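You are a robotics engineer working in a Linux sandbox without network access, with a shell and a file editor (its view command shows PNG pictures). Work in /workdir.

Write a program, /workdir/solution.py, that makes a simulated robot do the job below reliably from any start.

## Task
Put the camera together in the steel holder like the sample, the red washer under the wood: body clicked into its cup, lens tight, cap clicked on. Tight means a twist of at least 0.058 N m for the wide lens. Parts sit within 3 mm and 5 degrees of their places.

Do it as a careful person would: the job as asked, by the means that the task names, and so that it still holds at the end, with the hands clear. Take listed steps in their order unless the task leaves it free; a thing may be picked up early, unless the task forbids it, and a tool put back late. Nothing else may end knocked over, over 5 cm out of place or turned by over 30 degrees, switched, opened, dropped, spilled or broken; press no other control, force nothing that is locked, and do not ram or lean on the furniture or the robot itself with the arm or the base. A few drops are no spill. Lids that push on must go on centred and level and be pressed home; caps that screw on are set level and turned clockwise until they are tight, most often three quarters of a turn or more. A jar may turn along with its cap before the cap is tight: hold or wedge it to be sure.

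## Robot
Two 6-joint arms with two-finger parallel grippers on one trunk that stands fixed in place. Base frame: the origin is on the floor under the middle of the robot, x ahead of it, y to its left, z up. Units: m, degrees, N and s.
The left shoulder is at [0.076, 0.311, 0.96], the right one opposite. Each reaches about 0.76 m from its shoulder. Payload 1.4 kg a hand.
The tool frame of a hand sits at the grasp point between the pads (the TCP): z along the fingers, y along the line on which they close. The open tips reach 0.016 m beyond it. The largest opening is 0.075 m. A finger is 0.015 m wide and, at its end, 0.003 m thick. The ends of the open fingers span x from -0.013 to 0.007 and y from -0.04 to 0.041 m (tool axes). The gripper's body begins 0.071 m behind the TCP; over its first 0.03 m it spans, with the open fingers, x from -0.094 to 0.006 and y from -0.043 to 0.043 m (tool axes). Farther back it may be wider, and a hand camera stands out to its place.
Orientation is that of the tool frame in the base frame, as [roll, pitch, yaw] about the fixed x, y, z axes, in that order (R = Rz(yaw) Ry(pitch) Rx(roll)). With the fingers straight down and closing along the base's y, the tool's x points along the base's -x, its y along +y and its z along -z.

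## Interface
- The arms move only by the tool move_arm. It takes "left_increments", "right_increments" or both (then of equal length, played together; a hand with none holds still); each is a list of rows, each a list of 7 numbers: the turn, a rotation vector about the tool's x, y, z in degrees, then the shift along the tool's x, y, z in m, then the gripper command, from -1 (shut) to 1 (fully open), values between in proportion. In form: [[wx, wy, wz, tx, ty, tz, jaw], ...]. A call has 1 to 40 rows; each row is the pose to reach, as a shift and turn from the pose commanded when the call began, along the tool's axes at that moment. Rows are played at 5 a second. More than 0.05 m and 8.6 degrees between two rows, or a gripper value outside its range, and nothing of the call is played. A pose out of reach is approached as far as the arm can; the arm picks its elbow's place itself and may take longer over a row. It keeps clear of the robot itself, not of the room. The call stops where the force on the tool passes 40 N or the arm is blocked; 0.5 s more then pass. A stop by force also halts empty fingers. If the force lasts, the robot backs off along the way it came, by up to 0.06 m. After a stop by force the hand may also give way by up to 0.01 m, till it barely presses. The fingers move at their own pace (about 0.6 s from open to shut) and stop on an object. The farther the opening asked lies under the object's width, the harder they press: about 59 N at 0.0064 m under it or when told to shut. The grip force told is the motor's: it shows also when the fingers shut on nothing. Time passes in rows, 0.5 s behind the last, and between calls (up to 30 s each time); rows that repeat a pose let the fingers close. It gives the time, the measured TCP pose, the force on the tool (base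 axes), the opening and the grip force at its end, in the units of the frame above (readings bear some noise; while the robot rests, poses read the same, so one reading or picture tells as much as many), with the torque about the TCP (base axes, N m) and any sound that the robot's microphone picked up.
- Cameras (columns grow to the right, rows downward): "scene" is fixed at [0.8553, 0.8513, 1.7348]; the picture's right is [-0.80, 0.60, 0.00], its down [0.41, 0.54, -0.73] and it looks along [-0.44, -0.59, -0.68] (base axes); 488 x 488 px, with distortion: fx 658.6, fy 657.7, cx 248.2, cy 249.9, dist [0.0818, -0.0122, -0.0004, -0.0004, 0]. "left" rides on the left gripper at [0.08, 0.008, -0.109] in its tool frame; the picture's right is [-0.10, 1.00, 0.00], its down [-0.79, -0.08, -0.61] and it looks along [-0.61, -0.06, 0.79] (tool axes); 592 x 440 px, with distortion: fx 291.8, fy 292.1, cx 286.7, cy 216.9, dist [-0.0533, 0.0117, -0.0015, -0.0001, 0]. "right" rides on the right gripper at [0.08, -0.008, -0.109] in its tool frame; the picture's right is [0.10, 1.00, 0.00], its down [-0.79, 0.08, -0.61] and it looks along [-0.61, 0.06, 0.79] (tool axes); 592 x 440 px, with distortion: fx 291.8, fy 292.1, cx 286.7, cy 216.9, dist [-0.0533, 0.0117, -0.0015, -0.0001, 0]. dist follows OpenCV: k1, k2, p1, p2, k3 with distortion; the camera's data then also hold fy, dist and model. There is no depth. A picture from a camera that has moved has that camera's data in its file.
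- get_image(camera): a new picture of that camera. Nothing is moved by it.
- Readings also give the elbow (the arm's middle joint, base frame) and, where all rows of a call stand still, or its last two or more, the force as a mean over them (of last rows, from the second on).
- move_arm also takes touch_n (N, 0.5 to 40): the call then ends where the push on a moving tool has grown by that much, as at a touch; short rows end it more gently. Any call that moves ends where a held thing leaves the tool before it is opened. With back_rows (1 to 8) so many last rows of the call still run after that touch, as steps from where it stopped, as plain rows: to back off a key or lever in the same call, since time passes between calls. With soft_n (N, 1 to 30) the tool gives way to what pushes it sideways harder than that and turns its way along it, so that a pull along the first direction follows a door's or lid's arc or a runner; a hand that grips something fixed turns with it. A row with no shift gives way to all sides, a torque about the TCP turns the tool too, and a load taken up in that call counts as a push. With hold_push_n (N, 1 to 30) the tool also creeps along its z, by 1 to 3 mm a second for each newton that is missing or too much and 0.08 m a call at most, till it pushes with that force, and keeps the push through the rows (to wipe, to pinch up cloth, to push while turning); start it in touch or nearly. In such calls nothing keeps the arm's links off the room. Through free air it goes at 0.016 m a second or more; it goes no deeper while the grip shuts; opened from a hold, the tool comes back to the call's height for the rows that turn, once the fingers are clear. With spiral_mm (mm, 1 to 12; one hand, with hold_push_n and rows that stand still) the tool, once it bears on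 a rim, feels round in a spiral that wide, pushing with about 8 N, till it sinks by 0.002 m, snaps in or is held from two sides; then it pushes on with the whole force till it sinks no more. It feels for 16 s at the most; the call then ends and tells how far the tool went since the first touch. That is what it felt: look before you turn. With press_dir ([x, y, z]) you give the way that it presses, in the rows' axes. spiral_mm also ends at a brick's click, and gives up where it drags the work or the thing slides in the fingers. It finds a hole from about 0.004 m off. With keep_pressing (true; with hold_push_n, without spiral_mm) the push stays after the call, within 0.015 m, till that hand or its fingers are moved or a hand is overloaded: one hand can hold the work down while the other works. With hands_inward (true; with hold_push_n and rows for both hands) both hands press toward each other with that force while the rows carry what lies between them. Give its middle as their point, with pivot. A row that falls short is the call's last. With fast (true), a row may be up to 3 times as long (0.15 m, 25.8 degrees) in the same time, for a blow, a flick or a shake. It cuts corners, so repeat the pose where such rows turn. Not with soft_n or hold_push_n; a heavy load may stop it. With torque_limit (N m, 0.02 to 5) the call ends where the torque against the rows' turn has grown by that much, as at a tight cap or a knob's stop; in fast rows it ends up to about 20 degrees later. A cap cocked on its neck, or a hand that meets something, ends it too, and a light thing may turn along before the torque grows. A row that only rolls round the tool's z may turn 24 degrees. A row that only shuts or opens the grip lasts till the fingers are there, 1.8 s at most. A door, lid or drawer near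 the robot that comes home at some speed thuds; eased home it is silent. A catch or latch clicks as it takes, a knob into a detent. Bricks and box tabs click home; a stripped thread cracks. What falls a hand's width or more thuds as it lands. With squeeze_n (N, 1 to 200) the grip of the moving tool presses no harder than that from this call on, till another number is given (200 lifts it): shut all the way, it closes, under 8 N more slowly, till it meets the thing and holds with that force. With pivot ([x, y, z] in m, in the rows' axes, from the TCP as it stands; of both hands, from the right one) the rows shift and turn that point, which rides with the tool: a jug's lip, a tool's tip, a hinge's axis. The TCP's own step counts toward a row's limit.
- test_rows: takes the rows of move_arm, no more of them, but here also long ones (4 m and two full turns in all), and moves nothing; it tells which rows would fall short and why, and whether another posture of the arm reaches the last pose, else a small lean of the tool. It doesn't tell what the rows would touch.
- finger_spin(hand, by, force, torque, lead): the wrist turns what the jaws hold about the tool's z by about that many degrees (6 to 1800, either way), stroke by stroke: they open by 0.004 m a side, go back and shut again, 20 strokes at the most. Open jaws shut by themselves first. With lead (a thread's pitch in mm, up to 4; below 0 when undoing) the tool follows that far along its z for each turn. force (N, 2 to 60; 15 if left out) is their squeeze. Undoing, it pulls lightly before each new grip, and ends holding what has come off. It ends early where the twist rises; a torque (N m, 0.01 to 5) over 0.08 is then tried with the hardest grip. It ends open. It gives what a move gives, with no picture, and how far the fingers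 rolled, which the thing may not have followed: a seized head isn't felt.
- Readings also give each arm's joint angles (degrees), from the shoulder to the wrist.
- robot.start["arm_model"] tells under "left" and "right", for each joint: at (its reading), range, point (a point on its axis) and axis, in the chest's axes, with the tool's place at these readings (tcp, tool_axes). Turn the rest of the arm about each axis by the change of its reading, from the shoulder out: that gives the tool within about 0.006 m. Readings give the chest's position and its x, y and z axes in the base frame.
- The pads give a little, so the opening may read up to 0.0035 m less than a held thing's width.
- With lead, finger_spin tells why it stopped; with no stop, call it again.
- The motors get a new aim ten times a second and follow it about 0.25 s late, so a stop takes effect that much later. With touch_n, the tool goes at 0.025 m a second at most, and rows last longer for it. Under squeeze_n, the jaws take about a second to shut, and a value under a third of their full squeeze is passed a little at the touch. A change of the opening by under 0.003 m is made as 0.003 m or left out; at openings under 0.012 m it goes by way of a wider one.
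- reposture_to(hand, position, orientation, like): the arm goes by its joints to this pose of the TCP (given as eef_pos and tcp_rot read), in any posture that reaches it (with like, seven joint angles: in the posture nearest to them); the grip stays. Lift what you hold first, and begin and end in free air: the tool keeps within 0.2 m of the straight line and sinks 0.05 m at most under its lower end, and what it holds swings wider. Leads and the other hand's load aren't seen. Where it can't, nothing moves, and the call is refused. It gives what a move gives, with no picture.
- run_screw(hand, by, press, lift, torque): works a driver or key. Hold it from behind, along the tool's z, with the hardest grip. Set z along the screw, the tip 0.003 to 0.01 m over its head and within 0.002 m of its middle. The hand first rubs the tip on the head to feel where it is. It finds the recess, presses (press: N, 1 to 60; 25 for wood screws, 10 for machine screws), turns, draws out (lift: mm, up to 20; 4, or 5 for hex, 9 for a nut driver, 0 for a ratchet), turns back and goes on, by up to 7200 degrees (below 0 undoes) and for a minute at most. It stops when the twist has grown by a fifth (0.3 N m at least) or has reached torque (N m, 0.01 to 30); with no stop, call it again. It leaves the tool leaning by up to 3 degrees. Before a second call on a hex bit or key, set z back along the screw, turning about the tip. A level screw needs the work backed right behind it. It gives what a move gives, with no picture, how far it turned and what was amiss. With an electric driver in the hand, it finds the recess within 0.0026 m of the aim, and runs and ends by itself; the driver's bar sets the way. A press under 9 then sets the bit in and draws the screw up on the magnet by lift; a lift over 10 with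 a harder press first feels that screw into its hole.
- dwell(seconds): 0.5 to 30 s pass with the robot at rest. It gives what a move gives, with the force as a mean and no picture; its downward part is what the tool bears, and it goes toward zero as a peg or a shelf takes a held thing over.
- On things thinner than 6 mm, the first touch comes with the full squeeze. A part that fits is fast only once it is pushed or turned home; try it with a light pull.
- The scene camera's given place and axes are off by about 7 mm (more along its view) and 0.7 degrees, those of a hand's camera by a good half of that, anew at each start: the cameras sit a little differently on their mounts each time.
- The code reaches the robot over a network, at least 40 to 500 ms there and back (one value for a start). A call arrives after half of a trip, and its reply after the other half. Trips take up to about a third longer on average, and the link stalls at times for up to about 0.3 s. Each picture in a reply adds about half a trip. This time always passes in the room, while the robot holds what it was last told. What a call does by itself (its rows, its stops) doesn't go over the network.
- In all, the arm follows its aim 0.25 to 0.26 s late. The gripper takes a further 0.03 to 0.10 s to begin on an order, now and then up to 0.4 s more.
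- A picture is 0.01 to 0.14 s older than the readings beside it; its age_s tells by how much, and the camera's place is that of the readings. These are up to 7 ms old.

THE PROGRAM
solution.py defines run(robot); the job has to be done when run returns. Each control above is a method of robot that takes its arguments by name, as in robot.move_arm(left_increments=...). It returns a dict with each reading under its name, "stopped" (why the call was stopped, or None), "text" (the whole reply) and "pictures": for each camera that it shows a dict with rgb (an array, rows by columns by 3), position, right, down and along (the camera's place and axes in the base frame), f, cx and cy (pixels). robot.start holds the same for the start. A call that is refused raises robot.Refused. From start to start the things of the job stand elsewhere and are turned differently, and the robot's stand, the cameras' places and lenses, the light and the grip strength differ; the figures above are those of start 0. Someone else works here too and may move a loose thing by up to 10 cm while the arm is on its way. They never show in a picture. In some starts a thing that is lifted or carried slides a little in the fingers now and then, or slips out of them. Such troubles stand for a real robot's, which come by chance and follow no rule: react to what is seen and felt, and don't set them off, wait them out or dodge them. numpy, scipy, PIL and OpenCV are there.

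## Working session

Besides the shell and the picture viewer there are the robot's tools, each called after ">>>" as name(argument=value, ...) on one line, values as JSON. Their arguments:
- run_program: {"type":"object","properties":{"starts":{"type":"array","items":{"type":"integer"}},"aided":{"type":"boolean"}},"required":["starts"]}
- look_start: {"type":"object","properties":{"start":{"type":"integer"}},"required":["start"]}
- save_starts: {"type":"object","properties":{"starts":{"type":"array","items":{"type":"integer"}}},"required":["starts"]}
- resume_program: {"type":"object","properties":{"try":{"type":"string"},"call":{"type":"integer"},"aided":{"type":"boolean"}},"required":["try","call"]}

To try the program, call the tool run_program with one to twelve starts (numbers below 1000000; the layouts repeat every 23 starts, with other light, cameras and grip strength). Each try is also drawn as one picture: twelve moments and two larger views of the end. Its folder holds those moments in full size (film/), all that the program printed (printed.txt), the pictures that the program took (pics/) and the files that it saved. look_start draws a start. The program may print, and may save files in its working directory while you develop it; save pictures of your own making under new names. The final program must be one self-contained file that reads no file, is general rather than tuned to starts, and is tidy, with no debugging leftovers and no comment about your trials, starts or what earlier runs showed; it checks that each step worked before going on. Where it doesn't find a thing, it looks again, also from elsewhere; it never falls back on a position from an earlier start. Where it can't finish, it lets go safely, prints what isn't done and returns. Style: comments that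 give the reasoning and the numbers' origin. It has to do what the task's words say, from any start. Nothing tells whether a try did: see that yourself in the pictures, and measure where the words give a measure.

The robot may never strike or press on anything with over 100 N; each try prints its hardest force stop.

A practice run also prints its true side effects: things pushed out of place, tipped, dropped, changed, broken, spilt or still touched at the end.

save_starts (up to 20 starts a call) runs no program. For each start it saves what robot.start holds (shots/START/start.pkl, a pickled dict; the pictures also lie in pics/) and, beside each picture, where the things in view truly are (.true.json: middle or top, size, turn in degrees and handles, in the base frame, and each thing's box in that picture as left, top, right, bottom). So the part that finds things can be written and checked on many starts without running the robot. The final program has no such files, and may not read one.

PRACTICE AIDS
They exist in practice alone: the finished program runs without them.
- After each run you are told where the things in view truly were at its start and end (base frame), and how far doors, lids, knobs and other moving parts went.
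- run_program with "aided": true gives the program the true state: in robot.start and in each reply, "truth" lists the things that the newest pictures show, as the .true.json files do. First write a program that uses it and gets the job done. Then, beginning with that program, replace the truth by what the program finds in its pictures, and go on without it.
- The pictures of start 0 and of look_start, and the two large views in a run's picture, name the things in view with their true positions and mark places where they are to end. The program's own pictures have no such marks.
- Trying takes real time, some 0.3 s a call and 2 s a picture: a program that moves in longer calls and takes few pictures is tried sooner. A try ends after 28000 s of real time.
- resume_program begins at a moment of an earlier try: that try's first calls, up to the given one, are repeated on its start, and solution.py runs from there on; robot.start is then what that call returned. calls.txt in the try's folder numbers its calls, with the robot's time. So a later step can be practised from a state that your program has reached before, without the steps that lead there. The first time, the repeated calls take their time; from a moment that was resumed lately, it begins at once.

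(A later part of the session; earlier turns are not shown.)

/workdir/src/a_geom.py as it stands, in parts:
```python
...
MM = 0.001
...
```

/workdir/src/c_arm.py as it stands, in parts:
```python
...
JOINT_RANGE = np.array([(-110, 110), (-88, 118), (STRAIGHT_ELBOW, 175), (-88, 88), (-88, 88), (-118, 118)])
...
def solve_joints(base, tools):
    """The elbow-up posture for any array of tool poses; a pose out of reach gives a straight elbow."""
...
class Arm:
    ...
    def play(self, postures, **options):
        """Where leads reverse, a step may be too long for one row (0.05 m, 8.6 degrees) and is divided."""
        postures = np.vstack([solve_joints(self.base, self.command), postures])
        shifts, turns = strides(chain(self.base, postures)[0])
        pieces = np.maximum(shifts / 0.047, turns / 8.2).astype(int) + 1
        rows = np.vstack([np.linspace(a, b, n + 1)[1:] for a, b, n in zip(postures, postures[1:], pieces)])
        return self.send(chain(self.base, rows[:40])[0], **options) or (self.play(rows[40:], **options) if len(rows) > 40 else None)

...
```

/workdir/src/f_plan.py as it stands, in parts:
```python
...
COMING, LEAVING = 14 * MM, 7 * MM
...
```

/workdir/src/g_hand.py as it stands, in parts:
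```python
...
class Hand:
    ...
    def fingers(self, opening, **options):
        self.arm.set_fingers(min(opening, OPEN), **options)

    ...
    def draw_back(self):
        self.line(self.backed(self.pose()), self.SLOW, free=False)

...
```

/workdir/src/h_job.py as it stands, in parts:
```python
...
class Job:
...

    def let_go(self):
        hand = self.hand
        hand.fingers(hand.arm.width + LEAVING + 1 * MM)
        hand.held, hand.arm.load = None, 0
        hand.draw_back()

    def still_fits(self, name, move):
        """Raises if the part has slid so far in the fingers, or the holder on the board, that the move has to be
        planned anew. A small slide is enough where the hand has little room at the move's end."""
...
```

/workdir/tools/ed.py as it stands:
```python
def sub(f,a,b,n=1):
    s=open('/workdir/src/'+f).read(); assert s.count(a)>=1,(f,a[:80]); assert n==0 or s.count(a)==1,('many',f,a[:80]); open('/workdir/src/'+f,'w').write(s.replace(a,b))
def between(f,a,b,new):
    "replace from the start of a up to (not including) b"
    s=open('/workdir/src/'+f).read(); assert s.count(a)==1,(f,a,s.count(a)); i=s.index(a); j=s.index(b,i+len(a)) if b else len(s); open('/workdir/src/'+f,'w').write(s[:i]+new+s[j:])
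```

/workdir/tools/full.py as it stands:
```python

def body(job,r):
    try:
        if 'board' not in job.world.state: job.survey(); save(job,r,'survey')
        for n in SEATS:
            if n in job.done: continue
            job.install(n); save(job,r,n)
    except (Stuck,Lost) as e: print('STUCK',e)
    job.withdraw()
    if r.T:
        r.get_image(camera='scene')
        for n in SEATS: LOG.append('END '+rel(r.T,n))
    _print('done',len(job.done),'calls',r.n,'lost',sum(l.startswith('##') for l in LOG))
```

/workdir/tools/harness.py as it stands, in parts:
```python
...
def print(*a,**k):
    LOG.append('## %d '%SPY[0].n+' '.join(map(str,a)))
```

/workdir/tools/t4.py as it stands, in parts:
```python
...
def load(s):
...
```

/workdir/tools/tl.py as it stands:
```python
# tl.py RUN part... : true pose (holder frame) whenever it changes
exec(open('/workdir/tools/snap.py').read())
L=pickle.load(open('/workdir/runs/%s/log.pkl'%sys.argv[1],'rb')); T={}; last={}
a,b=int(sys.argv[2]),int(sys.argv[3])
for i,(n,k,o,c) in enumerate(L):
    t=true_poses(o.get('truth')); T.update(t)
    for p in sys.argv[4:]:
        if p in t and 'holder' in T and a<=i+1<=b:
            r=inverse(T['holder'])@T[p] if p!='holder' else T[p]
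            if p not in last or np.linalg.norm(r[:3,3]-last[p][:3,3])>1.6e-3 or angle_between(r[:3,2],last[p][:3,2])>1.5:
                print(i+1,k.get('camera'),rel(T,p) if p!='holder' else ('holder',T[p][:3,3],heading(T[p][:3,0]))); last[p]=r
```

```bash
cd /workdir; sed -n 261,501p src/h_job.py; cat src/z_main.py; sed -n 55,80p runs/041_start129/trace.txt | cut -c1-260
```

```text
        return (inverse(self.world.pose("holder")) @ self.world.pose(name))[2, 3] / MM

    def over_holder(self, name):
        return np.linalg.norm((self.world.pose(name) - self.world.pose("holder"))[:2, 3]) < 30 * MM

    def line_up(self, name, move, gate, aside, tolerance):
        """Looks and corrects in turn until the part is 4 mm over a gate, on the shoulder's arc through it."""
        world, hand = self.world, self.hand
        for looks in range(5):
            arc = hand.arc(world.pose(name)[:3, 3])
            goal, before = shifted(self.over_seat(name, gate), aside + 4 * MM * arc / arc[2]), hand.arm.joints
            if np.linalg.norm(twist_between(hand.pose(), goal)[:3]) > 6 * MM:
                hand.line(goal, hand.CREEP, free=False)
            hand.settle(goal, carry(goal, world.state[name][:3, 3]), tolerance, along=arc)
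            if before is hand.arm.joints:
                break
            self.sight_held()
            self.still_fits(name, move)

    def pass_gate(self, name, move, gate, play):
        """Lowers the part just past a narrow place. If it catches there, the soft arm merely rests on it, and rubs
        round by as much as the pictures may err (2 mm). Failing that it is lifted and tried a little to each side."""
        world, hand = self.world, self.hand

        def is_through():
            self.sight_held()
            self.still_fits(name, move)
            trace("gate", name, gate, self.height_of(name))
            return self.height_of(name) < gate - 2

        for aside in np.array([(0, 0), (0, 0), (1, 0), (-1, 0), (0, 1), (0, -1)]) * 1.5 * MM:
            self.line_up(name, move, gate, np.r_[aside, 0], np.clip(0.6 * play, 0.6, 1.5) * MM)
            hand.dip(world.pose(name)[:3, 3], (self.height_of(name) - gate + 4.5) * MM)
            if is_through():
                return
            hand.rub((self.height_of(name) - gate + 4.5) * MM, 2 * MM)
            self.loosen_stack()
            if is_through():
                return
            hand.dip(world.pose(name)[:3, 3], (self.height_of(name) - gate - 4) * MM)
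            self.sight_held()
        self.bad_grip = True
        raise Lost(f"the {name} won't go in")

    def put_in(self, name, move):
        hand, bottom = self.hand, SEATS[name] + RELEASES[name]
        self.loosen_stack()
        self.other().park()
        hand.go(shifted(move.put, (TOPS[name] + 8 - bottom) * MM * UP))
        self.watch()
        self.sight_held()
        self.still_fits(name, move)
        self.turned = 0
        for gate, play in GATES[name]:
            self.pass_gate(name, move, gate, play)
        self.other().park()
        if name == "body":
            self.click_body()
        elif self.height_of(name) > bottom + 1:
            hand.line(self.over_seat(name, bottom), hand.CREEP, free=False)
        self.let_go()
        self.loosen_stack()
        self.inspect(name, self.has_snapped(name))

    def loosen_stack(self):
        """The holder stands loose on the board, and each part has some play in it: a touch may have moved them.
        Left alone, the cup stands upright within 0.6 mm of the pocket's middle."""
        world = self.world
        world.doubt("holder", spread_of([0.7, 0.7, 0], [0, 0, 0.4]))
        for name in world.built():
            world.put(name, BEARERS[name], seat(name) if name == "cup" else world.state[name], SEATED, local=True)

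    # ------------------------------------------------------------ making parts fast

    def click_body(self):
        """The body is pressed while still in the grip, which guides it; its catch takes some 15 N."""
        self.hand.shift((SEATS["body"] - self.height_of("body")) * MM * UP, self.hand.CREEP, free=False)
        for force in (18, 21, 24, 27, 30):
            if not self.has_snapped("body"):
                self.hand.arm.press(force)
                trace("press", force)

    def press_top(self, name, forces):
        """Presses on the middle of a part's top with the shut fingertips, harder each time, until it snaps."""
        world, tip = self.world, np.array([6, 0, 15.5]) * MM
        plan = plan_strokes(world, name)
        hand, axes = self.use(plan.side), (world.pose("holder") @ plan.tools[len(plan.tools) // 2])[:3, :3]

        def above(height):
            return pose(carry(world.pose(name), [0, 0, HULLS[name][:, 2].max() + height]) - axes @ tip, axes)

        hand.go(above(25 * MM))
        hand.fingers(0, squeeze_n=20)
        hand.look()
        hand.line(above(4 * MM), 0.6 * hand.SLOW)
        hand.look()
        hand.settle(above(4 * MM), carry(above(4 * MM), tip), 0.8 * MM)
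        hand.line(above(0), hand.CREEP, free=False)
        for force in forces:
            if not self.has_snapped(name):
                hand.arm.press(force)
                trace("press", force)
        hand.draw_back()
        self.loosen_stack()
        hand.fingers(OPEN)
        self.inspect(name, self.has_snapped(name))

    def tighten_lens(self):
        """Turns the lens clockwise stroke by stroke until it is felt to be tight. Its thread (1 mm a turn) takes
        1080 degrees, and 24 more bring the 0.058 N m asked for. The pads slip at 0.12 to 0.2 N m, which spares it."""
        world, plan = self.world, plan_strokes(self.world, "lens")
        hand, gap = self.use(plan.side), 2 * SHAPES["lens"][0].r + 10 * MM

        def arc():
            tools = shifted(world.pose("holder") @ plan.tools, world.pose("lens")[:3, 3] - carry(world.pose("holder"), seat("lens")[:3, 3]))
            # The last strokes are of 45 degrees, or slipping pads would walk off the lens.
            return tools[:10] if self.turned > 1020 else tools

        hand.arm.opening, twists, felt, late = gap, [0.02], [], []
        hand.go(shifted(arc()[0], 0.03 * way_back(arc()[0])))
        hand.look()
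        hand.line(shifted(arc()[0], 3 * MM * UP), 0.6 * hand.SLOW)
        while True:
            self.loosen_stack()
            hand.look()
            tools = arc()
            hand.settle(tools[0], carry(tools[0], PAD_END), 0.8 * MM, 3)
            hand.fingers(0, squeeze_n=SQUEEZES["lens"])
            if not -4 * MM < hand.arm.width - 2 * SHAPES["lens"][0].r < 1.5 * MM:
                raise Lost("the fingers didn't close on the lens")
            # One call for the whole stroke: the growth of the torque is counted from each call's start.
            start = hand.pose()
            stopped = hand.arm.follow(world.postures(hand.side, tools[1:]), 0.029, torque_limit=0.12 if any(felt[-1:]) else 0.08)
            swing = -twist_between(start, hand.pose())[5] / DEG
            self.turned += swing
            world.state["lens"] = shifted(world.state["lens"], -swing / 360 * MM * UP * (self.turned < 1100))
            # The motors' friction can hide the rise from the robot's stop. It then shows at the stroke's end,
            # against the free strokes' readings, which scatter by 0.04 N m.
            rise = hand.arm.twist - np.median(twists[:8])
            felt.append(bool(stopped) or rise > 0.07)
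            twists.append(hand.arm.twist)
            if self.turned > 1100 and not stopped:
                late.append(rise)
            hand.fingers(gap)
            trace("stroke", self.turned, stopped, twists[-1], felt[-1])
            if stopped and "torque" not in stopped and "left the tool" not in stopped:
                raise Lost(stopped)
            # Friction can also feign a rise, so it has to be felt twice, and before the thread's end four times.
            # The mean of five strokes scatters less than half as much, so a smaller rise can be told in it.
            if (sum(felt[-3:]) >= 2 and self.turned > 1150) or sum(felt[-5:]) >= 4 or (len(late) >= 5 and np.mean(late[-5:]) > 0.045):
                break
            if self.turned > 2400:
                raise Stuck("the lens turns without getting tight")
            reached = np.argmax((tools[:, :3, :3] * hand.pose()[:3, :3]).sum((1, 2)))
            hand.move(world.postures(hand.side, tools[reached::-1]), hand.BRISK)
        hand.draw_back()
        self.loosen_stack()
        self.inspect("lens", fast=self.turned > 1100)
        if self.turned > 1100 or ("lens" in world.built() and self.height_of("lens") < SEATS["lens"] + 0.3 * PROUD["lens"]):
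            self.done.append("lens")

    # ------------------------------------------------------------ one part after the other

    def advance(self, name):
        """The next step for a part, from whatever state it is in."""
        world, hand = self.world, self.hand
        if name in world.built():
            if name == "lens":
                self.tighten_lens()
            elif name in PROUD and not self.has_snapped(name):
                self.press_top(name, (10, 14, 18, 22, 26) if name == "cap" else (18, 22, 26, 30))
            else:
                self.done.append(name)
        elif name not in world.state:
            self.locate(name)
        else:
            move = plan_move(world, name, hand.held and hand.side, hand.held_width, 200 * bool(hand.held and self.bad_grip))
            trace("plan", name, move)
            if move is None:
                raise Stuck(f"there is no way to take the {name} from where it lies")
            if not hand.held:
                self.take(name, move)
                self.still_fits(name, move)
            (self.put_in if move.final else self.put_down)(name, move)

    def recover(self, name, again):
        """Gets the hand clear after a mishap. What it no longer holds has to be looked for again."""
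        world, hand = self.world, self.hand
        self.other().park()
        hand.fingers(hand.arm.opening)
        if hand.holds() and not self.has_snapped(name):
            depth = (TOPS[name] - self.height_of(name)) * self.over_holder(name)
            # A thin ring that has tipped on the body would jam if pulled; let go, it can only slide on down.
            if depth < 2 or not (again or name in POSTS):
                hand.shift(max(depth + 8, 0) * MM * UP, hand.CREEP, free=False)
                return
        dropped = hand.held
        hand.fingers(max(hand.arm.opening, max(hand.arm.width, hand.held_width if dropped else 0) + LEAVING))
        hand.held, hand.arm.load = None, 0
        if dropped:
            world.lose(name)
            world.fallen = name
        hand.draw_back()
        if name in world.built() or (dropped and np.linalg.norm(world.leads[name] - world.pose("holder")[:3, 3]) < 60 * MM):
            self.loosen_stack()
            self.inspect(name, self.has_snapped(name) or (name == "lens" and self.turned > 1100))

    def install(self, name):
        self.world.mishaps, self.world.fallen = [], None
        for arm in self.world.arms.values():
            arm.reports = []
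        troubles = 0
        for _ in range(24):
            try:
                if troubles:
                    self.recover(name, troubles > 1)
                    troubles = 0
                self.advance(name)
            except Lost as trouble:
                print(f"{name}: {trouble}")
                self.world.mishaps.append(self.hand.pose())
                troubles += 1
            if name in self.done:
                return
        raise Stuck(f"the {name} couldn't be fitted")

    def withdraw(self):
        """Leaves nothing in the fingers and both hands at rest, however far the job has got."""
        world, hand, name = self.world, self.hand, self.hand.held
        with contextlib.suppress(Lost):
            if name:
                self.recover(name, False)
            move = hand.held and plan_move(world, name, hand.side, hand.held_width, np.inf)
            if move:
                self.put_down(name, move)
        with contextlib.suppress(Lost):
            if hand.held:
                self.let_go()
        for each in (hand, self.other()):
            with contextlib.suppress(Lost):
                each.park()


def run(robot):
    job = Job(robot)
    try:
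        job.survey()
        for name in SEATS:
            job.install(name)
    except (Stuck, Lost) as trouble:
        print(f"Giving up: {trouble}. Not done:", ", ".join(name for name in SEATS if name not in job.done))
    job.withdraw()
168 gate washer 104 103.2 T: -1.0 -0.1 103.0 t2 y-163 E: -1.3 0.6 103.2 t2 y-22
172 held washer [w2.37 s0.56] [w2.18 s0.57] [w2.18 s0.53] T: -1.0 0.9 100.0 t2 y-163 E: -1.1 1.3 100.1 t2 y-22
172 gate washer 104 100.1 T: -1.0 0.9 100.0 t2 y-163 E: -1.1 1.3 100.1 t2 y-22
177 held washer [w2.49 s0.66] [w2.29 s0.65] [w2.28 s0.64] T: 0.0 0.0 90.0 t0 y-163 E: -0.5 0.6 89.8 t0 y-21
180 held washer [w2.44 s0.63] [w2.23 s0.64] [w2.24 s0.64] T: 1.0 -0.0 91.0 t1 y-163 E: 0.4 0.2 90.7 t0 y-21
183 held washer [w2.36 s0.63] [w2.17 s0.65] [w2.20 s0.65] T: 1.0 0.0 86.0 t0 y-163 E: 0.1 0.6 86.2 t0 y-21
183 gate washer 87.5 86.2 T: 1.0 0.0 86.0 t0 y-163 E: 0.1 0.6 86.2 t0 y-21
187 held washer [w2.38 s0.64] [w2.18 s0.64] [w2.24 s0.64] T: 0.0 -1.0 83.0 t0 y-163 E: -0.2 -0.4 82.9 t0 y-21
187 gate washer 87.5 82.9 T: 0.0 -1.0 83.0 t0 y-163 E: -0.2 -0.4 82.9 t0 y-21
193 inspect washer [w1.53] [ 0.   0.2 -0.9  0.   0.  -0. ] T: 0.0 0.0 53.0 t0 y-163 E: -0.5 0.1 53.1 t0 y0
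193 plan wood right relay c13.1 w50 take(h41 l50) put(h-90 l40)
197 take wood 1.56 T: -158.0 -225.0 -0.5 t0 y-48 E: -157.7 -226.1 0.1 t0 y133
199 take wood 1.54 T: -158.0 -225.0 -0.5 t0 y-48 E: -157.1 -225.8 0.2 t0 y132
201 take wood 1.37 T: -158.0 -225.0 -0.5 t0 y-48 E: -157.4 -225.5 0.2 t0 y132
204 held wood [w1.61 s0.66] [w1.52 s0.66] T: -159.0 -225.0 24.5 t0 y-48 E: -158.2 -225.2 24.3 t0 y133
207 held wood [w1.64 s0.73] [w1.55 s0.74] T: -130.7 -263.5 76.7 t89 y-29 E: -146.2 -273.7 77.1 t90 y179
209 held wood [w1.54 s0.63] [w1.45 s0.64] T: -134.9 -255.4 57.7 t89 y12 E: -151.8 -278.3 57.7 t90 y180
   !212 right hand out of reach, approached as far as the arm can: row 18 (row 18: joint 4 at its end (1 is at the shoulder); short by 0.005 m and 0.0 degrees)
## 212 wood: out of reach
   !215 right hand out of reach, approached as far as the arm can: row 4 (row 4: joint 4 at its end (1 is at the shoulder); short by 0.006 m and 0.0 degrees)
## 215 wood: out of reach
   !218 right hand out of reach, approached as far as the arm can: row 4 (row 4: joint 4 at its end (1 is at the shoulder); short by 0.005 m and 0.0 degrees)
## 218 wood: out of reach
   !221 right hand out of reach, approached as far as the arm can: row 4 (row 4: joint 4 at its end (1 is at the shoulder); short by 0.005 m and 0.0 degrees)
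## 221 wood: out of reach
   !224 right hand out of reach, approached as far as the arm can: row 4 (row 4: joint 4 at its end (1 is at the shoulder); short by 0.005 m and 0.0 degrees)
```

```bash
cd /workdir; python3 - <<'E'
import pickle,glob
p=sorted(glob.glob('shots/*/start.pkl'))[0]
s=pickle.load(open(p,'rb'))
for side in ('left','right'):
    m=s['arm_model'][side]
    print(side, [(j['at'],j['range']) for j in (m['joints'] if 'joints' in m else [])] or m)
E
grep -h -o 'joint [0-9] at its end' runs/0[34]*/trace.txt | sort | uniq -c; grep -l 'out of reach' runs/0[34]*/trace.txt; grep -n 'fallen' src/*.py
```

```text
left {'at': [-35.11, 4.74, 0.0, 99.69, 75.28, 90.83, -34.83], 'range': [[-148.0, 173.0], [-88.0, 118.0], [0.0, 0.0], [2.0, 175.0], [-88.0, 88.0], [2.0, 178.0], [-118.0, 118.0]], 'point': [[0.06, 0.3, -0.0409], [0.0764, 0.3115, 0.0], [0.0764, 0.3115, 0.0], [0.0942, 0.324, 0.2631], [0.3005, 0.4691, 0.2601], [0.3331, 0.4921, 0.1863], [0.3007, 0.4699, 0.1508]], 'axis': [[0.0, 0.0, -1.0], [-0.5752, 0.818, 0.0], [0.0, 0.0, 0.0], [-0.5752, 0.818, 0.0], [-0.5752, 0.818, 0.0], [0.818, 0.5752, 0.0049], [0.0043, -0.0147, 0.9999]], 'slides': [False, False, False, False, False, False, False], 'tcp': [0.2561, 0.4716, 0.02], 'tool_axes': [[-1.0, -0.005, 0.0042], [-0.0049, 0.9999, 0.0147], [-0.0043, 0.0147, -0.9999]]}
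right {'at': [38.98, 6.73, 0.0, 87.54, 85.53, 90.45, 38.62], 'range': [[-148.0, 173.0], [-88.0, 118.0], [0.0, 0.0], [2.0, 175.0], [-88.0, 88.0], [2.0, 178.0], [-118.0, 118.0]], 'point': [[0.06, -0.3, -0.0409], [0.0755, -0.2874, 0.0], [0.0755, -0.2874, 0.0], [0.0996, -0.2679, 0.2622], [0.293, -0.1114, 0.3038], [0.3239, -0.0864, 0.2299], [0.2935, -0.1114, 0.1945]], 'axis': [[0.0, 0.0, 1.0], [-0.6291, 0.7774, 0.0], [0.0, 0.0, 0.0], [-0.6291, 0.7774, 0.0], [-0.6291, 0.7774, 0.0], [-0.7774, -0.629, -0.0034], [0.0075, -0.0039, -1.0]], 'slides': [False, False, False, False, False, False, False], 'tcp': [0.2505, -0.1122, 0.0631], 'tool_axes': [[-1.0, -0.0063, -0.0075], [-0.0063, 1.0, -0.004], [0.0075, -0.0039, -1.0]]}
     24 joint 4 at its end
runs/031_start7/trace.txt
runs/032_start1/trace.txt
runs/032_start21/trace.txt
runs/038_start85/trace.txt
runs/039_start85/trace.txt
runs/041_start129/trace.txt
src/d_world.py:39:        # The hand's poses at which a step with the present part has failed, and its name if it has fallen.
src/d_world.py:40:        self.mishaps, self.fallen = [], None
src/e_find.py:220:    # Only a part that has fallen can lie on other things than the board and the table.
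src/e_find.py:221:    under = [(owner, solid, back @ frame) for owner, solid, frame in world.scene([name]) if name == world.fallen or solid.paint == "white"]
src/h_job.py:158:            world.leads[name], world.fallen = world.pose("holder")[:3, 3], name
src/h_job.py:462:            world.fallen = name
src/h_job.py:469:        self.world.mishaps, self.world.fallen = [], None
```

```bash
cd /workdir; cp -r src keep/src_041; python3 - <<'E'
exec(open('/workdir/tools/ed.py').read())
sub('c_arm.py','''        """Where leads reverse, a step may be too long for one row (0.05 m, 8.6 degrees) and is divided."""
        postures = np.vstack([solve_joints(self.base, self.command), postures])
''','''        """A joint that would pass its limit stays just short of it, while the others go on.
        Where leads reverse, a step may be too long for one row (0.05 m, 8.6 degrees) and is divided."""
        postures = np.vstack([solve_joints(self.base, self.command), np.clip(postures, *(JOINT_RANGE + [0.3, -0.3]).T)])
''')
sub('h_job.py','''    def let_go(self):
        hand = self.hand
        hand.fingers(hand.arm.width + LEAVING + 1 * MM)
        hand.held, hand.arm.load = None, 0
        hand.draw_back()
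''','''    def let_go(self):
        """The part counts as the hand's until that is clear of it, so that it is looked for if the hand is stopped."""
        hand = self.hand
        hand.fingers(hand.arm.width + LEAVING + 1 * MM)
        hand.arm.load = 0
        hand.draw_back()
        hand.held = None
''')
sub('h_job.py','''            world.fallen = name
        hand.draw_back()
''','''            world.fallen = name
        try:
            hand.draw_back()
        except Lost:
            # A second try has the fingers wider open. If that is stopped as well, the next move seeks another way out.
            if not again:
                raise
''')
E
tools/build.sh tools/full.py; cat tools/build.sh; python3 tools/tl.py 041_start129 203 230 wood | head
```

```text
2274 solution.py
#!/bin/bash
# build.sh            -> the final program;  build.sh body.py [checkpoint.pkl] -> development program
cd /workdir
if [ -z "$1" ]; then cat src/[a-z]_*.py | grep -vE '^\s*trace\(' | sed 's/, outline=outline))/))/' > solution.py; else cat src/[a-y]_*.py tools/dev.py tools/harness.py "$1" > solution.py; fi
if [ -n "$2" ]; then python3 -c "import sys,zlib,base64; print('\nCHECKPOINT=%r'%base64.b64encode(zlib.compress(open(sys.argv[1],'rb').read())).decode())" "$2" >> solution.py; fi
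python3 -m py_compile solution.py && wc -l solution.py
203 None wood -159.0 -225.0 24.5 t0.0 y-48
205 None wood -125.4 -249.6 61.4 t44.0 y-45
206 None wood -130.7 -263.5 76.7 t89.0 y-29
208 None wood -134.9 -255.4 57.7 t89.0 y12
210 None wood -133.8 -262.3 54.7 t89.0 y-11
211 None wood -148.3 -240.7 55.0 t90.0 y36
```

>>> run_program(starts=[129,138,139,140,141,142,143,144,145,146,147,148], aided=true)

```text
start 129: the program ran to its end; ended at 1317 s after 490 calls; force stops 0; side effects: none; picture: runs/042_start129/film.png
truly, at the start (base frame, m): grooved cup middle [0.421, 0.101, 0.776], turned 9.0 degrees; red washer middle [0.49, 0.265, 0.767], turned -90.0 degrees; door piece middle [0.447, -0.165, 0.775], turned -138.0 degrees; brass plate middle [0.585, 0.27, 0.767], turned -90.0 degrees; camera body middle [0.589, 0.348, 0.772], turned 155.0 degrees; wide lens middle [0.527, 0.179, 0.766], turned 150.0 degrees; lens cap middle [0.412, 0.199, 0.761], turned -69.0 degrees; white kit board middle [0.545, 0.06, 0.766], turned -90.0 degrees; camera sample middle [0.593, -0.13, 0.788], turned -90.0 degrees; camera holder middle [0.605, 0.06, 0.795], turned -90.0 degrees
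truly, at the end (base frame, m): grooved cup middle [0.605, 0.06, 0.788], turned -24.0 degrees; door piece middle [0.605, 0.06, 0.833], turned -90.0 degrees; brass plate middle [0.606, 0.06, 0.852], turned -48.0 degrees; wide lens middle [0.605, 0.06, 0.862], turned 79.0 degrees; lens cap middle [0.605, 0.06, 0.868], turned -156.0 degrees
truly, parts that move: left mouse button turns from 0 (shut) to 2 (open) degrees: -0 at the start, -0 to -0 on the way, -0 at the end; right mouse button turns from 0 (shut) to 2 (open) degrees: -0 at the start, -0 to -0 on the way, -0 at the end; camera antenna turns from 0 (shut) to 90 (open) degrees: 1.3 at the start, 1.3 to 1.3 on the way, 1.3 at the end; left arrow key slides from 0 (shut) to 2 (open) mm: -0 at the start, -0 to -0 on the way, -0 at the end; right control key slides from 0 (shut) to 2 (open) mm: -0 at the start, -0 to -0 on the way, -0 at the end; focus ring turns from 0 (shut) to 120 (open) degrees: 60 at the start, 60 to 60 on the way, 60 at the end; power bank button slides from 0 (shut) to 2 (open) mm: -0 at the start, -0 to -0 on the way, -0 at the end; space key slides from 0 (shut) to 2 (open) mm: -0 at the start, -0 to -0 on the way, -0 at the end
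done 7 calls 490 lost 1

start 138: the program ran to its end; ended at 1574 s after 612 calls; force stops 0; side effects: none; picture: runs/042_start138/film.png
truly, at the start (base frame, m): grooved cup middle [0.42, 0.341, 0.766], turned -3.0 degrees; red washer middle [0.44, 0.215, 0.767], turned -90.0 degrees; door piece middle [0.41, -0.232, 0.775], turned -95.0 degrees; brass plate middle [0.535, 0.22, 0.767], turned -90.0 degrees; camera body middle [0.395, 0.113, 0.772], turned -109.0 degrees; wide lens middle [0.481, 0.032, 0.766], turned -109.0 degrees; lens cap middle [0.364, -0.115, 0.762], turned 76.0 degrees; white kit board middle [0.495, 0.01, 0.766], turned -90.0 degrees; camera sample middle [0.543, -0.18, 0.788], turned -90.0 degrees; camera holder middle [0.555, 0.01, 0.795], turned -90.0 degrees; left mouse button middle [0.637, 0.419, 0.763], turned to -0.0 degrees (shut 0.0, open 2.0)
truly, at the end (base frame, m): grooved cup middle [0.555, 0.01, 0.788], turned -57.0 degrees; door piece middle [0.555, 0.01, 0.833], turned -91.0 degrees; brass plate middle [0.556, 0.01, 0.852], turned -104.0 degrees; wide lens middle [0.555, 0.01, 0.862], turned 138.0 degrees; lens cap middle [0.555, 0.01, 0.868], turned -128.0 degrees; camera sample middle [0.543, -0.18, 0.788], turned -90.0 degrees
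truly, parts that move: left mouse button turns from 0 (shut) to 2 (open) degrees: -0 at the start, -0 to -0 on the way, -0 at the end; right mouse button turns from 0 (shut) to 2 (open) degrees: -0 at the start, -0 to -0 on the way, -0 at the end; camera antenna turns from 0 (shut) to 90 (open) degrees: 1.3 at the start, 1.3 to 1.3 on the way, 1.3 at the end; left arrow key slides from 0 (shut) to 2 (open) mm: -0 at the start, -0 to -0 on the way, -0 at the end; right control key slides from 0 (shut) to 2 (open) mm: -0 at the start, -0 to -0 on the way, -0 at the end; right alt key slides from 0 (shut) to 2 (open) mm: -0 at the start, -0 to -0 on the way, -0 at the end; scroll wheel turns from 0 (shut) to 360 (open) degrees: -0 at the start, -0 to -0 on the way, -0 at the end; focus ring turns from 0 (shut) to 120 (open) degrees: 60 at the start, 60 to 60 on the way, 60 at the end
done 7 calls 612 lost 1

start 139: the program ran to its end; ended at 1537 s after 494 calls; force stops 0; side effects: none; picture: runs/042_start139/film.png
truly, at the start (base frame, m): grooved cup middle [0.431, 0.081, 0.776], turned 41.0 degrees; red washer middle [0.49, 0.165, 0.767], turned -90.0 degrees; door piece middle [0.43, -0.274, 0.775], turned -112.0 degrees; brass plate middle [0.585, 0.17, 0.767], turned -90.0 degrees; camera body middle [0.43, 0.141, 0.772], turned -60.0 degrees; wide lens middle [0.545, 0.085, 0.766], turned 13.0 degrees; lens cap middle [0.416, -0.021, 0.763], turned 6.0 degrees; white kit board middle [0.545, -0.04, 0.766], turned -90.0 degrees; camera sample middle [0.593, -0.23, 0.788], turned -90.0 degrees; camera holder middle [0.605, -0.04, 0.795], turned -90.0 degrees
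truly, at the end (base frame, m): door piece middle [0.605, -0.04, 0.833], turned 89.0 degrees; brass plate middle [0.606, -0.04, 0.852], turned -86.0 degrees; wide lens middle [0.605, -0.04, 0.862], turned -21.0 degrees; lens cap middle [0.605, -0.04, 0.868], turned 103.0 degrees; camera sample middle [0.593, -0.23, 0.788], turned -90.0 degrees
truly, parts that move: left mouse button turns from 0 (shut) to 2 (open) degrees: -0 at the start, -0 to -0 on the way, -0 at the end; right mouse button turns from 0 (shut) to 2 (open) degrees: -0 at the start, -0 to -0 on the way, -0 at the end; down arrow key slides from 0 (shut) to 2 (open) mm: -0 at the start, -0 to -0 on the way, -0 at the end; left arrow key slides from 0 (shut) to 2 (open) mm: -0 at the start, -0 to -0 on the way, -0 at the end; right control key slides from 0 (shut) to 2 (open) mm: -0 at the start, -0 to -0 on the way, -0 at the end; right alt key slides from 0 (shut) to 2 (open) mm: -0 at the start, -0 to -0 on the way, -0 at the end; scroll wheel turns from 0 (shut) to 360 (open) degrees: -0 at the start, -0 to -0 on the way, -0 at the end; camera antenna turns from 0 (shut) to 90 (open) degrees: 1.3 at the start, 1.3 to 1.3 on the way, 1.3 at the end
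done 7 calls 494 lost 2

start 140: the program ran to its end; ended at 1354 s after 468 calls; force stops 0; side effects: none; picture: runs/042_start140/film.png
truly, at the start (base frame, m): grooved cup middle [0.379, 0.032, 0.776], turned -14.0 degrees; red washer middle [0.44, 0.215, 0.767], turned -90.0 degrees; door piece middle [0.425, -0.093, 0.775], turned -80.0 degrees; brass plate middle [0.535, 0.22, 0.767], turned -90.0 degrees; camera body middle [0.436, 0.042, 0.772], turned 48.0 degrees; wide lens middle [0.557, 0.286, 0.766], turned 173.0 degrees; lens cap middle [0.451, 0.161, 0.764], turned -2.0 degrees; camera sample middle [0.543, -0.18, 0.788], turned -90.0 degrees; white kit board middle [0.495, 0.01, 0.766], turned -90.0 degrees; camera holder middle [0.555, 0.01, 0.795], turned -90.0 degrees; left mouse button middle [0.637, 0.419, 0.763], turned to -0.0 degrees (shut 0.0, open 2.0)
truly, at the end (base frame, m): grooved cup middle [0.555, 0.01, 0.788], turned -44.0 degrees; door piece middle [0.555, 0.01, 0.833], turned -90.0 degrees; brass plate middle [0.555, 0.01, 0.852], turned -66.0 degrees; wide lens middle [0.555, 0.01, 0.862], turned 127.0 degrees; lens cap middle [0.555, 0.01, 0.868], turned -73.0 degrees; camera sample middle [0.543, -0.18, 0.788], turned -90.0 degrees
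truly, parts that move: left mouse button turns from 0 (shut) to 2 (open) degrees: -0 at the start, -0 to -0 on the way, -0 at the end; right mouse button turns from 0 (shut) to 2 (open) degrees: -0 at the start, -0 to -0 on the way, -0 at the end; left arrow key slides from 0 (shut) to 2 (open) mm: -0 at the start, -0 to -0 on the way, -0 at the end; right control key slides from 0 (shut) to 2 (open) mm: -0 at the start, -0 to -0 on the way, -0 at the end; right arrow key slides from 0 (shut) to 2 (open) mm: -0 at the start, -0 to -0 on the way, -0 at the end; scroll wheel turns from 0 (shut) to 360 (open) degrees: -0 at the start, -0 to -0 on the way, -0 at the end; camera antenna turns from 0 (shut) to 90 (open) degrees: 1.3 at the start, 1.3 to 1.3 on the way, 1.3 at the end; focus ring turns from 0 (shut) to 120 (open) degrees: 60 at the start, 60 to 60 on the way, 60 at the end
done 7 calls 468 lost 0

start 141: the program ran to its end; ended at 1335 s after 462 calls; force stops 0; side effects: none; picture: runs/042_start141/film.png
truly, at the start (base frame, m): grooved cup middle [0.383, -0.033, 0.776], turned 8.0 degrees; red washer middle [0.44, 0.215, 0.767], turned -90.0 degrees; door piece middle [0.433, -0.14, 0.775], turned -90.0 degrees; brass plate middle [0.535, 0.22, 0.767], turned -90.0 degrees; camera body middle [0.526, 0.296, 0.772], turned -119.0 degrees; wide lens middle [0.379, 0.154, 0.766], turned 98.0 degrees; lens cap middle [0.466, 0.03, 0.764], turned -160.0 degrees; white kit board middle [0.495, 0.01, 0.766], turned -90.0 degrees; camera holder middle [0.555, 0.01, 0.795], turned -90.0 degrees; camera sample middle [0.543, -0.18, 0.788], turned -90.0 degrees; left mouse button middle [0.637, 0.419, 0.763], turned to -0.0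 degrees (shut 0.0, open 2.0)
truly, at the end (base frame, m): grooved cup middle [0.555, 0.01, 0.788], turned 103.0 degrees; door piece middle [0.555, 0.01, 0.833], turned -90.0 degrees; brass plate middle [0.555, 0.01, 0.852], turned -45.0 degrees; wide lens middle [0.555, 0.01, 0.862], turned -21.0 degrees; lens cap middle [0.555, 0.01, 0.868], turned 117.0 degrees; left mouse button middle [0.637, 0.419, 0.763], turned to -0.0 degrees (shut 0.0, open 2.0); camera sample middle [0.543, -0.18, 0.788], turned -90.0 degrees
truly, parts that move: left mouse button turns from 0 (shut) to 2 (open) degrees: -0 at the start, -0 to -0 on the way, -0 at the end; right mouse button turns from 0 (shut) to 2 (open) degrees: -0 at the start, -0 to -0 on the way, -0 at the end; camera antenna turns from 0 (shut) to 90 (open) degrees: 1.3 at the start, 1.3 to 1.3 on the way, 1.3 at the end; left arrow key slides from 0 (shut) to 2 (open) mm: -0 at the start, -0 to -0 on the way, -0 at the end; right control key slides from 0 (shut) to 2 (open) mm: -0 at the start, -0 to -0 on the way, -0 at the end; scroll wheel turns from 0 (shut) to 360 (open) degrees: -0 at the start, -0 to -0 on the way, -0 at the end; focus ring turns from 0 (shut) to 120 (open) degrees: 60 at the start, 60 to 60 on the way, 60 at the end; power bank button slides from 0 (shut) to 2 (open) mm: -0 at the start, -0 to -0 on the way, -0 at the end
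done 7 calls 462 lost 0

start 142: the program ran to its end; ended at 1327 s after 463 calls; force stops 0; side effects: none; picture: runs/042_start142/film.png
truly, at the start (base frame, m): grooved cup middle [0.546, 0.191, 0.776], turned 11.0 degrees; red washer middle [0.54, 0.115, 0.767], turned -90.0 degrees; door piece middle [0.498, -0.329, 0.775], turned -133.0 degrees; brass plate middle [0.635, 0.12, 0.767], turned -90.0 degrees; camera body middle [0.594, 0.191, 0.772], turned -49.0 degrees; wide lens middle [0.482, -0.026, 0.766], turned -16.0 degrees; lens cap middle [0.485, 0.04, 0.764], turned 83.0 degrees; white kit board middle [0.595, -0.09, 0.766], turned -90.0 degrees; camera holder middle [0.655, -0.09, 0.795], turned -90.0 degrees; camera sample middle [0.643, -0.28, 0.788], turned -90.0 degrees
truly, at the end (base frame, m): grooved cup middle [0.655, -0.09, 0.788], turned -22.0 degrees; door piece middle [0.655, -0.09, 0.833], turned 88.0 degrees; brass plate middle [0.656, -0.09, 0.852], turned -165.0 degrees; wide lens middle [0.655, -0.09, 0.862], turned -133.0 degrees; lens cap middle [0.655, -0.09, 0.868], turned 59.0 degrees
truly, parts that move: left mouse button turns from 0 (shut) to 2 (open) degrees: -0 at the start, -0 to -0 on the way, -0 at the end; right mouse button turns from 0 (shut) to 2 (open) degrees: -0 at the start, -0 to -0 on the way, -0 at the end; right alt key slides from 0 (shut) to 2 (open) mm: -0 at the start, -0 to -0 on the way, -0 at the end; space key slides from 0 (shut) to 2 (open) mm: -0 at the start, -0 to -0 on the way, -0 at the end; scroll wheel turns from 0 (shut) to 360 (open) degrees: -0 at the start, -0 to -0 on the way, -0 at the end; down arrow key slides from 0 (shut) to 2 (open)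 mm: -0 at the start, -0 to -0 on the way, -0 at the end; left arrow key slides from 0 (shut) to 2 (open) mm: -0 at the start, -0 to -0 on the way, -0 at the end; right control key slides from 0 (shut) to 2 (open) mm: -0 at the start, -0 to -0 on the way, -0 at the end
done 7 calls 463 lost 0

start 143: the program ran to its end; ended at 1333 s after 480 calls; force stops 0; side effects: none; picture: runs/042_start143/film.png
truly, at the start (base frame, m): grooved cup middle [0.498, 0.087, 0.776], turned -115.0 degrees; red washer middle [0.54, 0.265, 0.767], turned -90.0 degrees; door piece middle [0.533, -0.09, 0.775], turned -90.0 degrees; brass plate middle [0.635, 0.27, 0.767], turned -90.0 degrees; camera body middle [0.468, 0.151, 0.769], turned -77.0 degrees; wide lens middle [0.501, 0.024, 0.766], turned 32.0 degrees; lens cap middle [0.471, -0.08, 0.764], turned -140.0 degrees
truly, at the end (base frame, m): door piece middle [0.655, 0.059, 0.833], turned -92.0 degrees; brass plate middle [0.656, 0.059, 0.852], turned -58.0 degrees; wide lens middle [0.655, 0.059, 0.862], turned -56.0 degrees; lens cap middle [0.655, 0.059, 0.868], turned -67.0 degrees
truly, parts that move: camera antenna turns from 0 (shut) to 90 (open) degrees: 1.3 at the start, 1.3 to 1.3 on the way, 1.3 at the end; left mouse button turns from 0 (shut) to 2 (open) degrees: -0 at the start, -0 to -0 on the way, -0 at the end; right mouse button turns from 0 (shut) to 2 (open) degrees: -0 at the start, -0 to -0 on the way, -0 at the end; focus ring turns from 0 (shut) to 120 (open) degrees: 60 at the start, 60 to 60 on the way, 60 at the end; power bank button slides from 0 (shut) to 2 (open) mm: -0 at the start, -0 to -0 on the way, -0 at the end; right arrow key slides from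 0 (shut) to 2 (open) mm: -0 at the start, -0 to -0 on the way, -0 at the end; right shift key slides from 0 (shut) to 2 (open) mm: -0 at the start, -0 to -0 on the way, -0 at the end; enter key slides from 0 (shut) to 2 (open) mm: -0 at the start, -0 to -0 on the way, -0 at the end
done 7 calls 480 lost 2

start 144: the program ran to its end; ended at 1322 s after 480 calls; force stops 0; side effects: none; picture: runs/042_start144/film.png
truly, at the start (base frame, m): grooved cup middle [0.443, -0.005, 0.765], turned 99.0 degrees; red washer middle [0.54, 0.265, 0.767], turned -90.0 degrees; door piece middle [0.497, -0.148, 0.775], turned 77.0 degrees; brass plate middle [0.635, 0.27, 0.767], turned -90.0 degrees; camera body middle [0.537, 0.017, 0.772], turned 156.0 degrees; wide lens middle [0.528, 0.342, 0.766], turned 124.0 degrees; lens cap middle [0.472, 0.179, 0.764], turned 49.0 degrees; camera sample middle [0.643, -0.13, 0.788], turned -90.0 degrees; white kit board middle [0.595, 0.06, 0.766], turned -90.0 degrees
truly, at the end (base frame, m): door piece middle [0.655, 0.06, 0.833], turned 88.0 degrees; brass plate middle [0.655, 0.059, 0.852], turned -104.0 degrees; wide lens middle [0.655, 0.059, 0.862], turned 26.0 degrees; lens cap middle [0.655, 0.059, 0.868], turned -26.0 degrees
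truly, parts that move: left mouse button turns from 0 (shut) to 2 (open) degrees: -0 at the start, -0 to -0 on the way, -0 at the end; right mouse button turns from 0 (shut) to 2 (open) degrees: -0 at the start, -0 to -0 on the way, -0 at the end; left arrow key slides from 0 (shut) to 2 (open) mm: -0 at the start, -0 to -0 on the way, -0 at the end; right arrow key slides from 0 (shut) to 2 (open) mm: -0 at the start, -0 to -0 on the way, -0 at the end; right control key slides from 0 (shut) to 2 (open) mm: -0 at the start, -0 to -0 on the way, -0 at the end; scroll wheel turns from 0 (shut) to 360 (open) degrees: -0 at the start, -0 to -0 on the way, -0 at the end; camera antenna turns from 0 (shut) to 90 (open) degrees: 1.3 at the start, 1.3 to 1.3 on the way, 1.3 at the end; focus ring turns from 0 (shut) to 120 (open) degrees: 60 at the start, 60 to 60 on the way, 60 at the end
done 7 calls 480 lost 2

start 145: the program ran to its end; ended at 1661 s after 655 calls; force stops 0; side effects: none; picture: runs/042_start145/film.png
truly, at the start (base frame, m): grooved cup middle [0.413, 0.171, 0.776], turned -163.0 degrees; red washer middle [0.44, 0.115, 0.767], turned -90.0 degrees; door piece middle [0.36, 0.066, 0.774], turned -82.0 degrees; brass plate middle [0.535, 0.12, 0.767], turned -90.0 degrees; camera body middle [0.494, 0.048, 0.772], turned -70.0 degrees; wide lens middle [0.426, -0.335, 0.766], turned 141.0 degrees; lens cap middle [0.363, -0.028, 0.762], turned 11.0 degrees; white kit board middle [0.495, -0.09, 0.766], turned -90.0 degrees; camera holder middle [0.555, -0.09, 0.795], turned -90.0 degrees; camera sample middle [0.543, -0.28, 0.788], turned -90.0 degrees
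truly, at the end (base frame, m): grooved cup middle [0.556, -0.091, 0.788], turned 160.0 degrees; door piece middle [0.556, -0.091, 0.833], turned -90.0 degrees; brass plate middle [0.556, -0.091, 0.852], turned -135.0 degrees; wide lens middle [0.556, -0.091, 0.862], turned 166.0 degrees; lens cap middle [0.556, -0.091, 0.868], turned -175.0 degrees; camera sample middle [0.543, -0.28, 0.788], turned -90.0 degrees
truly, parts that move: left mouse button turns from 0 (shut) to 2 (open) degrees: -0 at the start, -0 to -0 on the way, -0 at the end; right mouse button turns from 0 (shut) to 2 (open) degrees: -0 at the start, -0 to -0 on the way, -0 at the end; camera antenna turns from 0 (shut) to 90 (open) degrees: 1.3 at the start, 1.3 to 1.3 on the way, 1.3 at the end; right arrow key slides from 0 (shut) to 2 (open) mm: -0 at the start, -0 to -0 on the way, -0 at the end; space key slides from 0 (shut) to 2 (open) mm: -0 at the start, -0 to -0 on the way, -0 at the end; scroll wheel turns from 0 (shut) to 360 (open) degrees: -0 at the start, -0 to -0 on the way, -0 at the end; down arrow key slides from 0 (shut) to 2 (open) mm: -0 at the start, -0 to -0 on the way, -0 at the end; right control key slides from 0 (shut) to 2 (open) mm: -0 at the start, -0 to -0 on the way, -0 at the end
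done 7 calls 655 lost 2

start 146: the program ran to its end; ended at 1326 s after 465 calls; force stops 0; side effects: none; picture: runs/042_start146/film.png
truly, at the start (base frame, m): grooved cup middle [0.455, 0.204, 0.776], turned 47.0 degrees; red washer middle [0.39, 0.115, 0.767], turned -90.0 degrees; door piece middle [0.383, -0.24, 0.775], turned -90.0 degrees; brass plate middle [0.485, 0.12, 0.767], turned -90.0 degrees; camera body middle [0.387, 0.179, 0.772], turned -160.0 degrees; wide lens middle [0.322, -0.141, 0.766], turned 43.0 degrees; lens cap middle [0.322, -0.314, 0.764], turned -165.0 degrees; white kit board middle [0.445, -0.09, 0.766], turned -90.0 degrees; camera holder middle [0.505, -0.09, 0.795], turned -90.0 degrees; camera sample middle [0.493, -0.28, 0.788], turned -90.0 degrees; left mouse button middle [0.587, 0.319, 0.763], turned to -0.0 degrees (shut 0.0, open 2.0); left control key middle [0.604, 0.508, 0.759], slid to -0.0 (shut 0.0, open 0.002); function key middle [0.612, 0.491, 0.759], slid to -0.0 (shut 0.0, open 0.002); right mouse button middle [0.607, 0.332, 0.763], turned to -0.0 degrees (shut 0.0, open 2.0); menu key middle [0.62, 0.474, 0.759], slid to -0.0 (shut 0.0, open 0.002); left alt key middle [0.629, 0.454, 0.759], slid to -0.0 (shut 0.0, open 0.002)
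truly, at the end (base frame, m): grooved cup middle [0.505, -0.09, 0.788], turned -11.0 degrees; door piece middle [0.505, -0.09, 0.833], turned -91.0 degrees; brass plate middle [0.505, -0.09, 0.852], turned -83.0 degrees; wide lens middle [0.505, -0.09, 0.862], turned -87.0 degrees; lens cap middle [0.505, -0.09, 0.87], turned -68.0 degrees; camera sample middle [0.493, -0.28, 0.788], turned -90.0 degrees; computer mouse middle [0.612, 0.3, 0.762], turned 120.0 degrees
truly, parts that move: left mouse button turns from 0 (shut) to 2 (open) degrees: -0 at the start, -0 to -0 on the way, -0 at the end; left control key slides from 0 (shut) to 2 (open) mm: -0 at the start, -0 to -0 on the way, -0 at the end; function key slides from 0 (shut) to 2 (open) mm: -0 at the start, -0 to -0 on the way, -0 at the end; right mouse button turns from 0 (shut) to 2 (open) degrees: -0 at the start, -0 to -0 on the way, -0 at the end; menu key slides from 0 (shut) to 2 (open) mm: -0 at the start, -0 to -0 on the way, -0 at the end; left alt key slides from 0 (shut) to 2 (open) mm: -0 at the start, -0 to -0 on the way, -0 at the end; left shift key slides from 0 (shut) to 2 (open) mm: -0 at the start, -0 to -0 on the way, -0 at the end; letter z key slides from 0 (shut) to 2 (open) mm: -0 at the start, -0 to -0 on the way, -0 at the end
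done 7 calls 465 lost 1

start 147: the program ran to its end; ended at 1372 s after 470 calls; force stops 0; side effects: none; picture: runs/042_start147/film.png
truly, at the start (base frame, m): grooved cup middle [0.693, 0.3, 0.776], turned 75.0 degrees; red washer middle [0.54, 0.315, 0.767], turned -90.0 degrees; door piece middle [0.495, -0.08, 0.775], turned -139.0 degrees; brass plate middle [0.635, 0.32, 0.767], turned -90.0 degrees; camera body middle [0.487, 0.159, 0.772], turned 128.0 degrees; wide lens middle [0.46, 0.37, 0.763], turned 11.0 degrees; lens cap middle [0.497, 0.083, 0.764], turned 7.0 degrees; white kit board middle [0.595, 0.11, 0.766], turned -90.0 degrees; camera sample middle [0.643, -0.08, 0.788], turned -90.0 degrees
truly, at the end (base frame, m): door piece middle [0.655, 0.109, 0.833], turned -91.0 degrees; brass plate middle [0.656, 0.109, 0.852], turned 172.0 degrees; wide lens middle [0.655, 0.11, 0.862], turned 14.0 degrees; lens cap middle [0.655, 0.11, 0.87], turned -46.0 degrees
truly, parts that move: left mouse button turns from 0 (shut) to 2 (open) degrees: -0 at the start, -0 to -0 on the way, -0 at the end; right mouse button turns from 0 (shut) to 2 (open) degrees: -0 at the start, -0 to -0 on the way, -0 at the end; camera antenna turns from 0 (shut) to 90 (open) degrees: 1.3 at the start, 1.3 to 1.3 on the way, 1.3 at the end; down arrow key slides from 0 (shut) to 2 (open) mm: -0 at the start, -0 to -0 on the way, -0 at the end; left arrow key slides from 0 (shut) to 2 (open) mm: -0 at the start, -0 to -0 on the way, -0 at the end; right control key slides from 0 (shut) to 2 (open) mm: -0 at the start, -0 to -0 on the way, -0 at the end; power bank button slides from 0 (shut) to 2 (open) mm: -0 at the start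, -0 to -0 on the way, -0 at the end; focus ring turns from 0 (shut) to 120 (open) degrees: 60 at the start, 60 to 60 on the way, 60 at the end
done 7 calls 470 lost 1

start 148: the program ran to its end; ended at 1413 s after 457 calls; force stops 0; side effects: none; picture: runs/042_start148/film.png
truly, at the start (base frame, m): grooved cup middle [0.539, 0.229, 0.776], turned 51.0 degrees; red washer middle [0.49, 0.165, 0.767], turned -90.0 degrees; door piece middle [0.451, -0.248, 0.775], turned 49.0 degrees; brass plate middle [0.585, 0.17, 0.767], turned -90.0 degrees; camera body middle [0.435, 0.098, 0.772], turned 110.0 degrees; wide lens middle [0.53, -0.037, 0.766], turned -109.0 degrees; lens cap middle [0.411, -0.087, 0.761], turned -133.0 degrees; white kit board middle [0.545, -0.04, 0.766], turned -90.0 degrees; camera sample middle [0.593, -0.23, 0.788], turned -90.0 degrees; camera holder middle [0.605, -0.04, 0.795], turned -90.0 degrees
truly, at the end (base frame, m): grooved cup middle [0.605, -0.04, 0.788], turned 79.0 degrees; door piece middle [0.605, -0.04, 0.833], turned -91.0 degrees; brass plate middle [0.606, -0.04, 0.852], turned -146.0 degrees; wide lens middle [0.605, -0.04, 0.862], turned -126.0 degrees; lens cap middle [0.605, -0.041, 0.87], turned 174.0 degrees
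truly, parts that move: left mouse button turns from 0 (shut) to 2 (open) degrees: -0 at the start, -0 to -0 on the way, -0 at the end; right mouse button turns from 0 (shut) to 2 (open) degrees: -0 at the start, -0 to -0 on the way, -0 at the end; camera antenna turns from 0 (shut) to 90 (open) degrees: 1.3 at the start, 1.3 to 1.3 on the way, 1.3 at the end; left arrow key slides from 0 (shut) to 2 (open) mm: -0 at the start, -0 to -0 on the way, -0 at the end; right control key slides from 0 (shut) to 2 (open) mm: -0 at the start, -0 to -0 on the way, -0 at the end; right alt key slides from 0 (shut) to 2 (open) mm: -0 at the start, -0 to -0 on the way, -0 at the end; scroll wheel turns from 0 (shut) to 360 (open) degrees: -0 at the start, -0 to -0 on the way, -0 at the end; focus ring turns from 0 (shut) to 120 (open) degrees: 60 at the start, 60 to 60 on the way, 60 at the end
done 7 calls 457 lost 3
```

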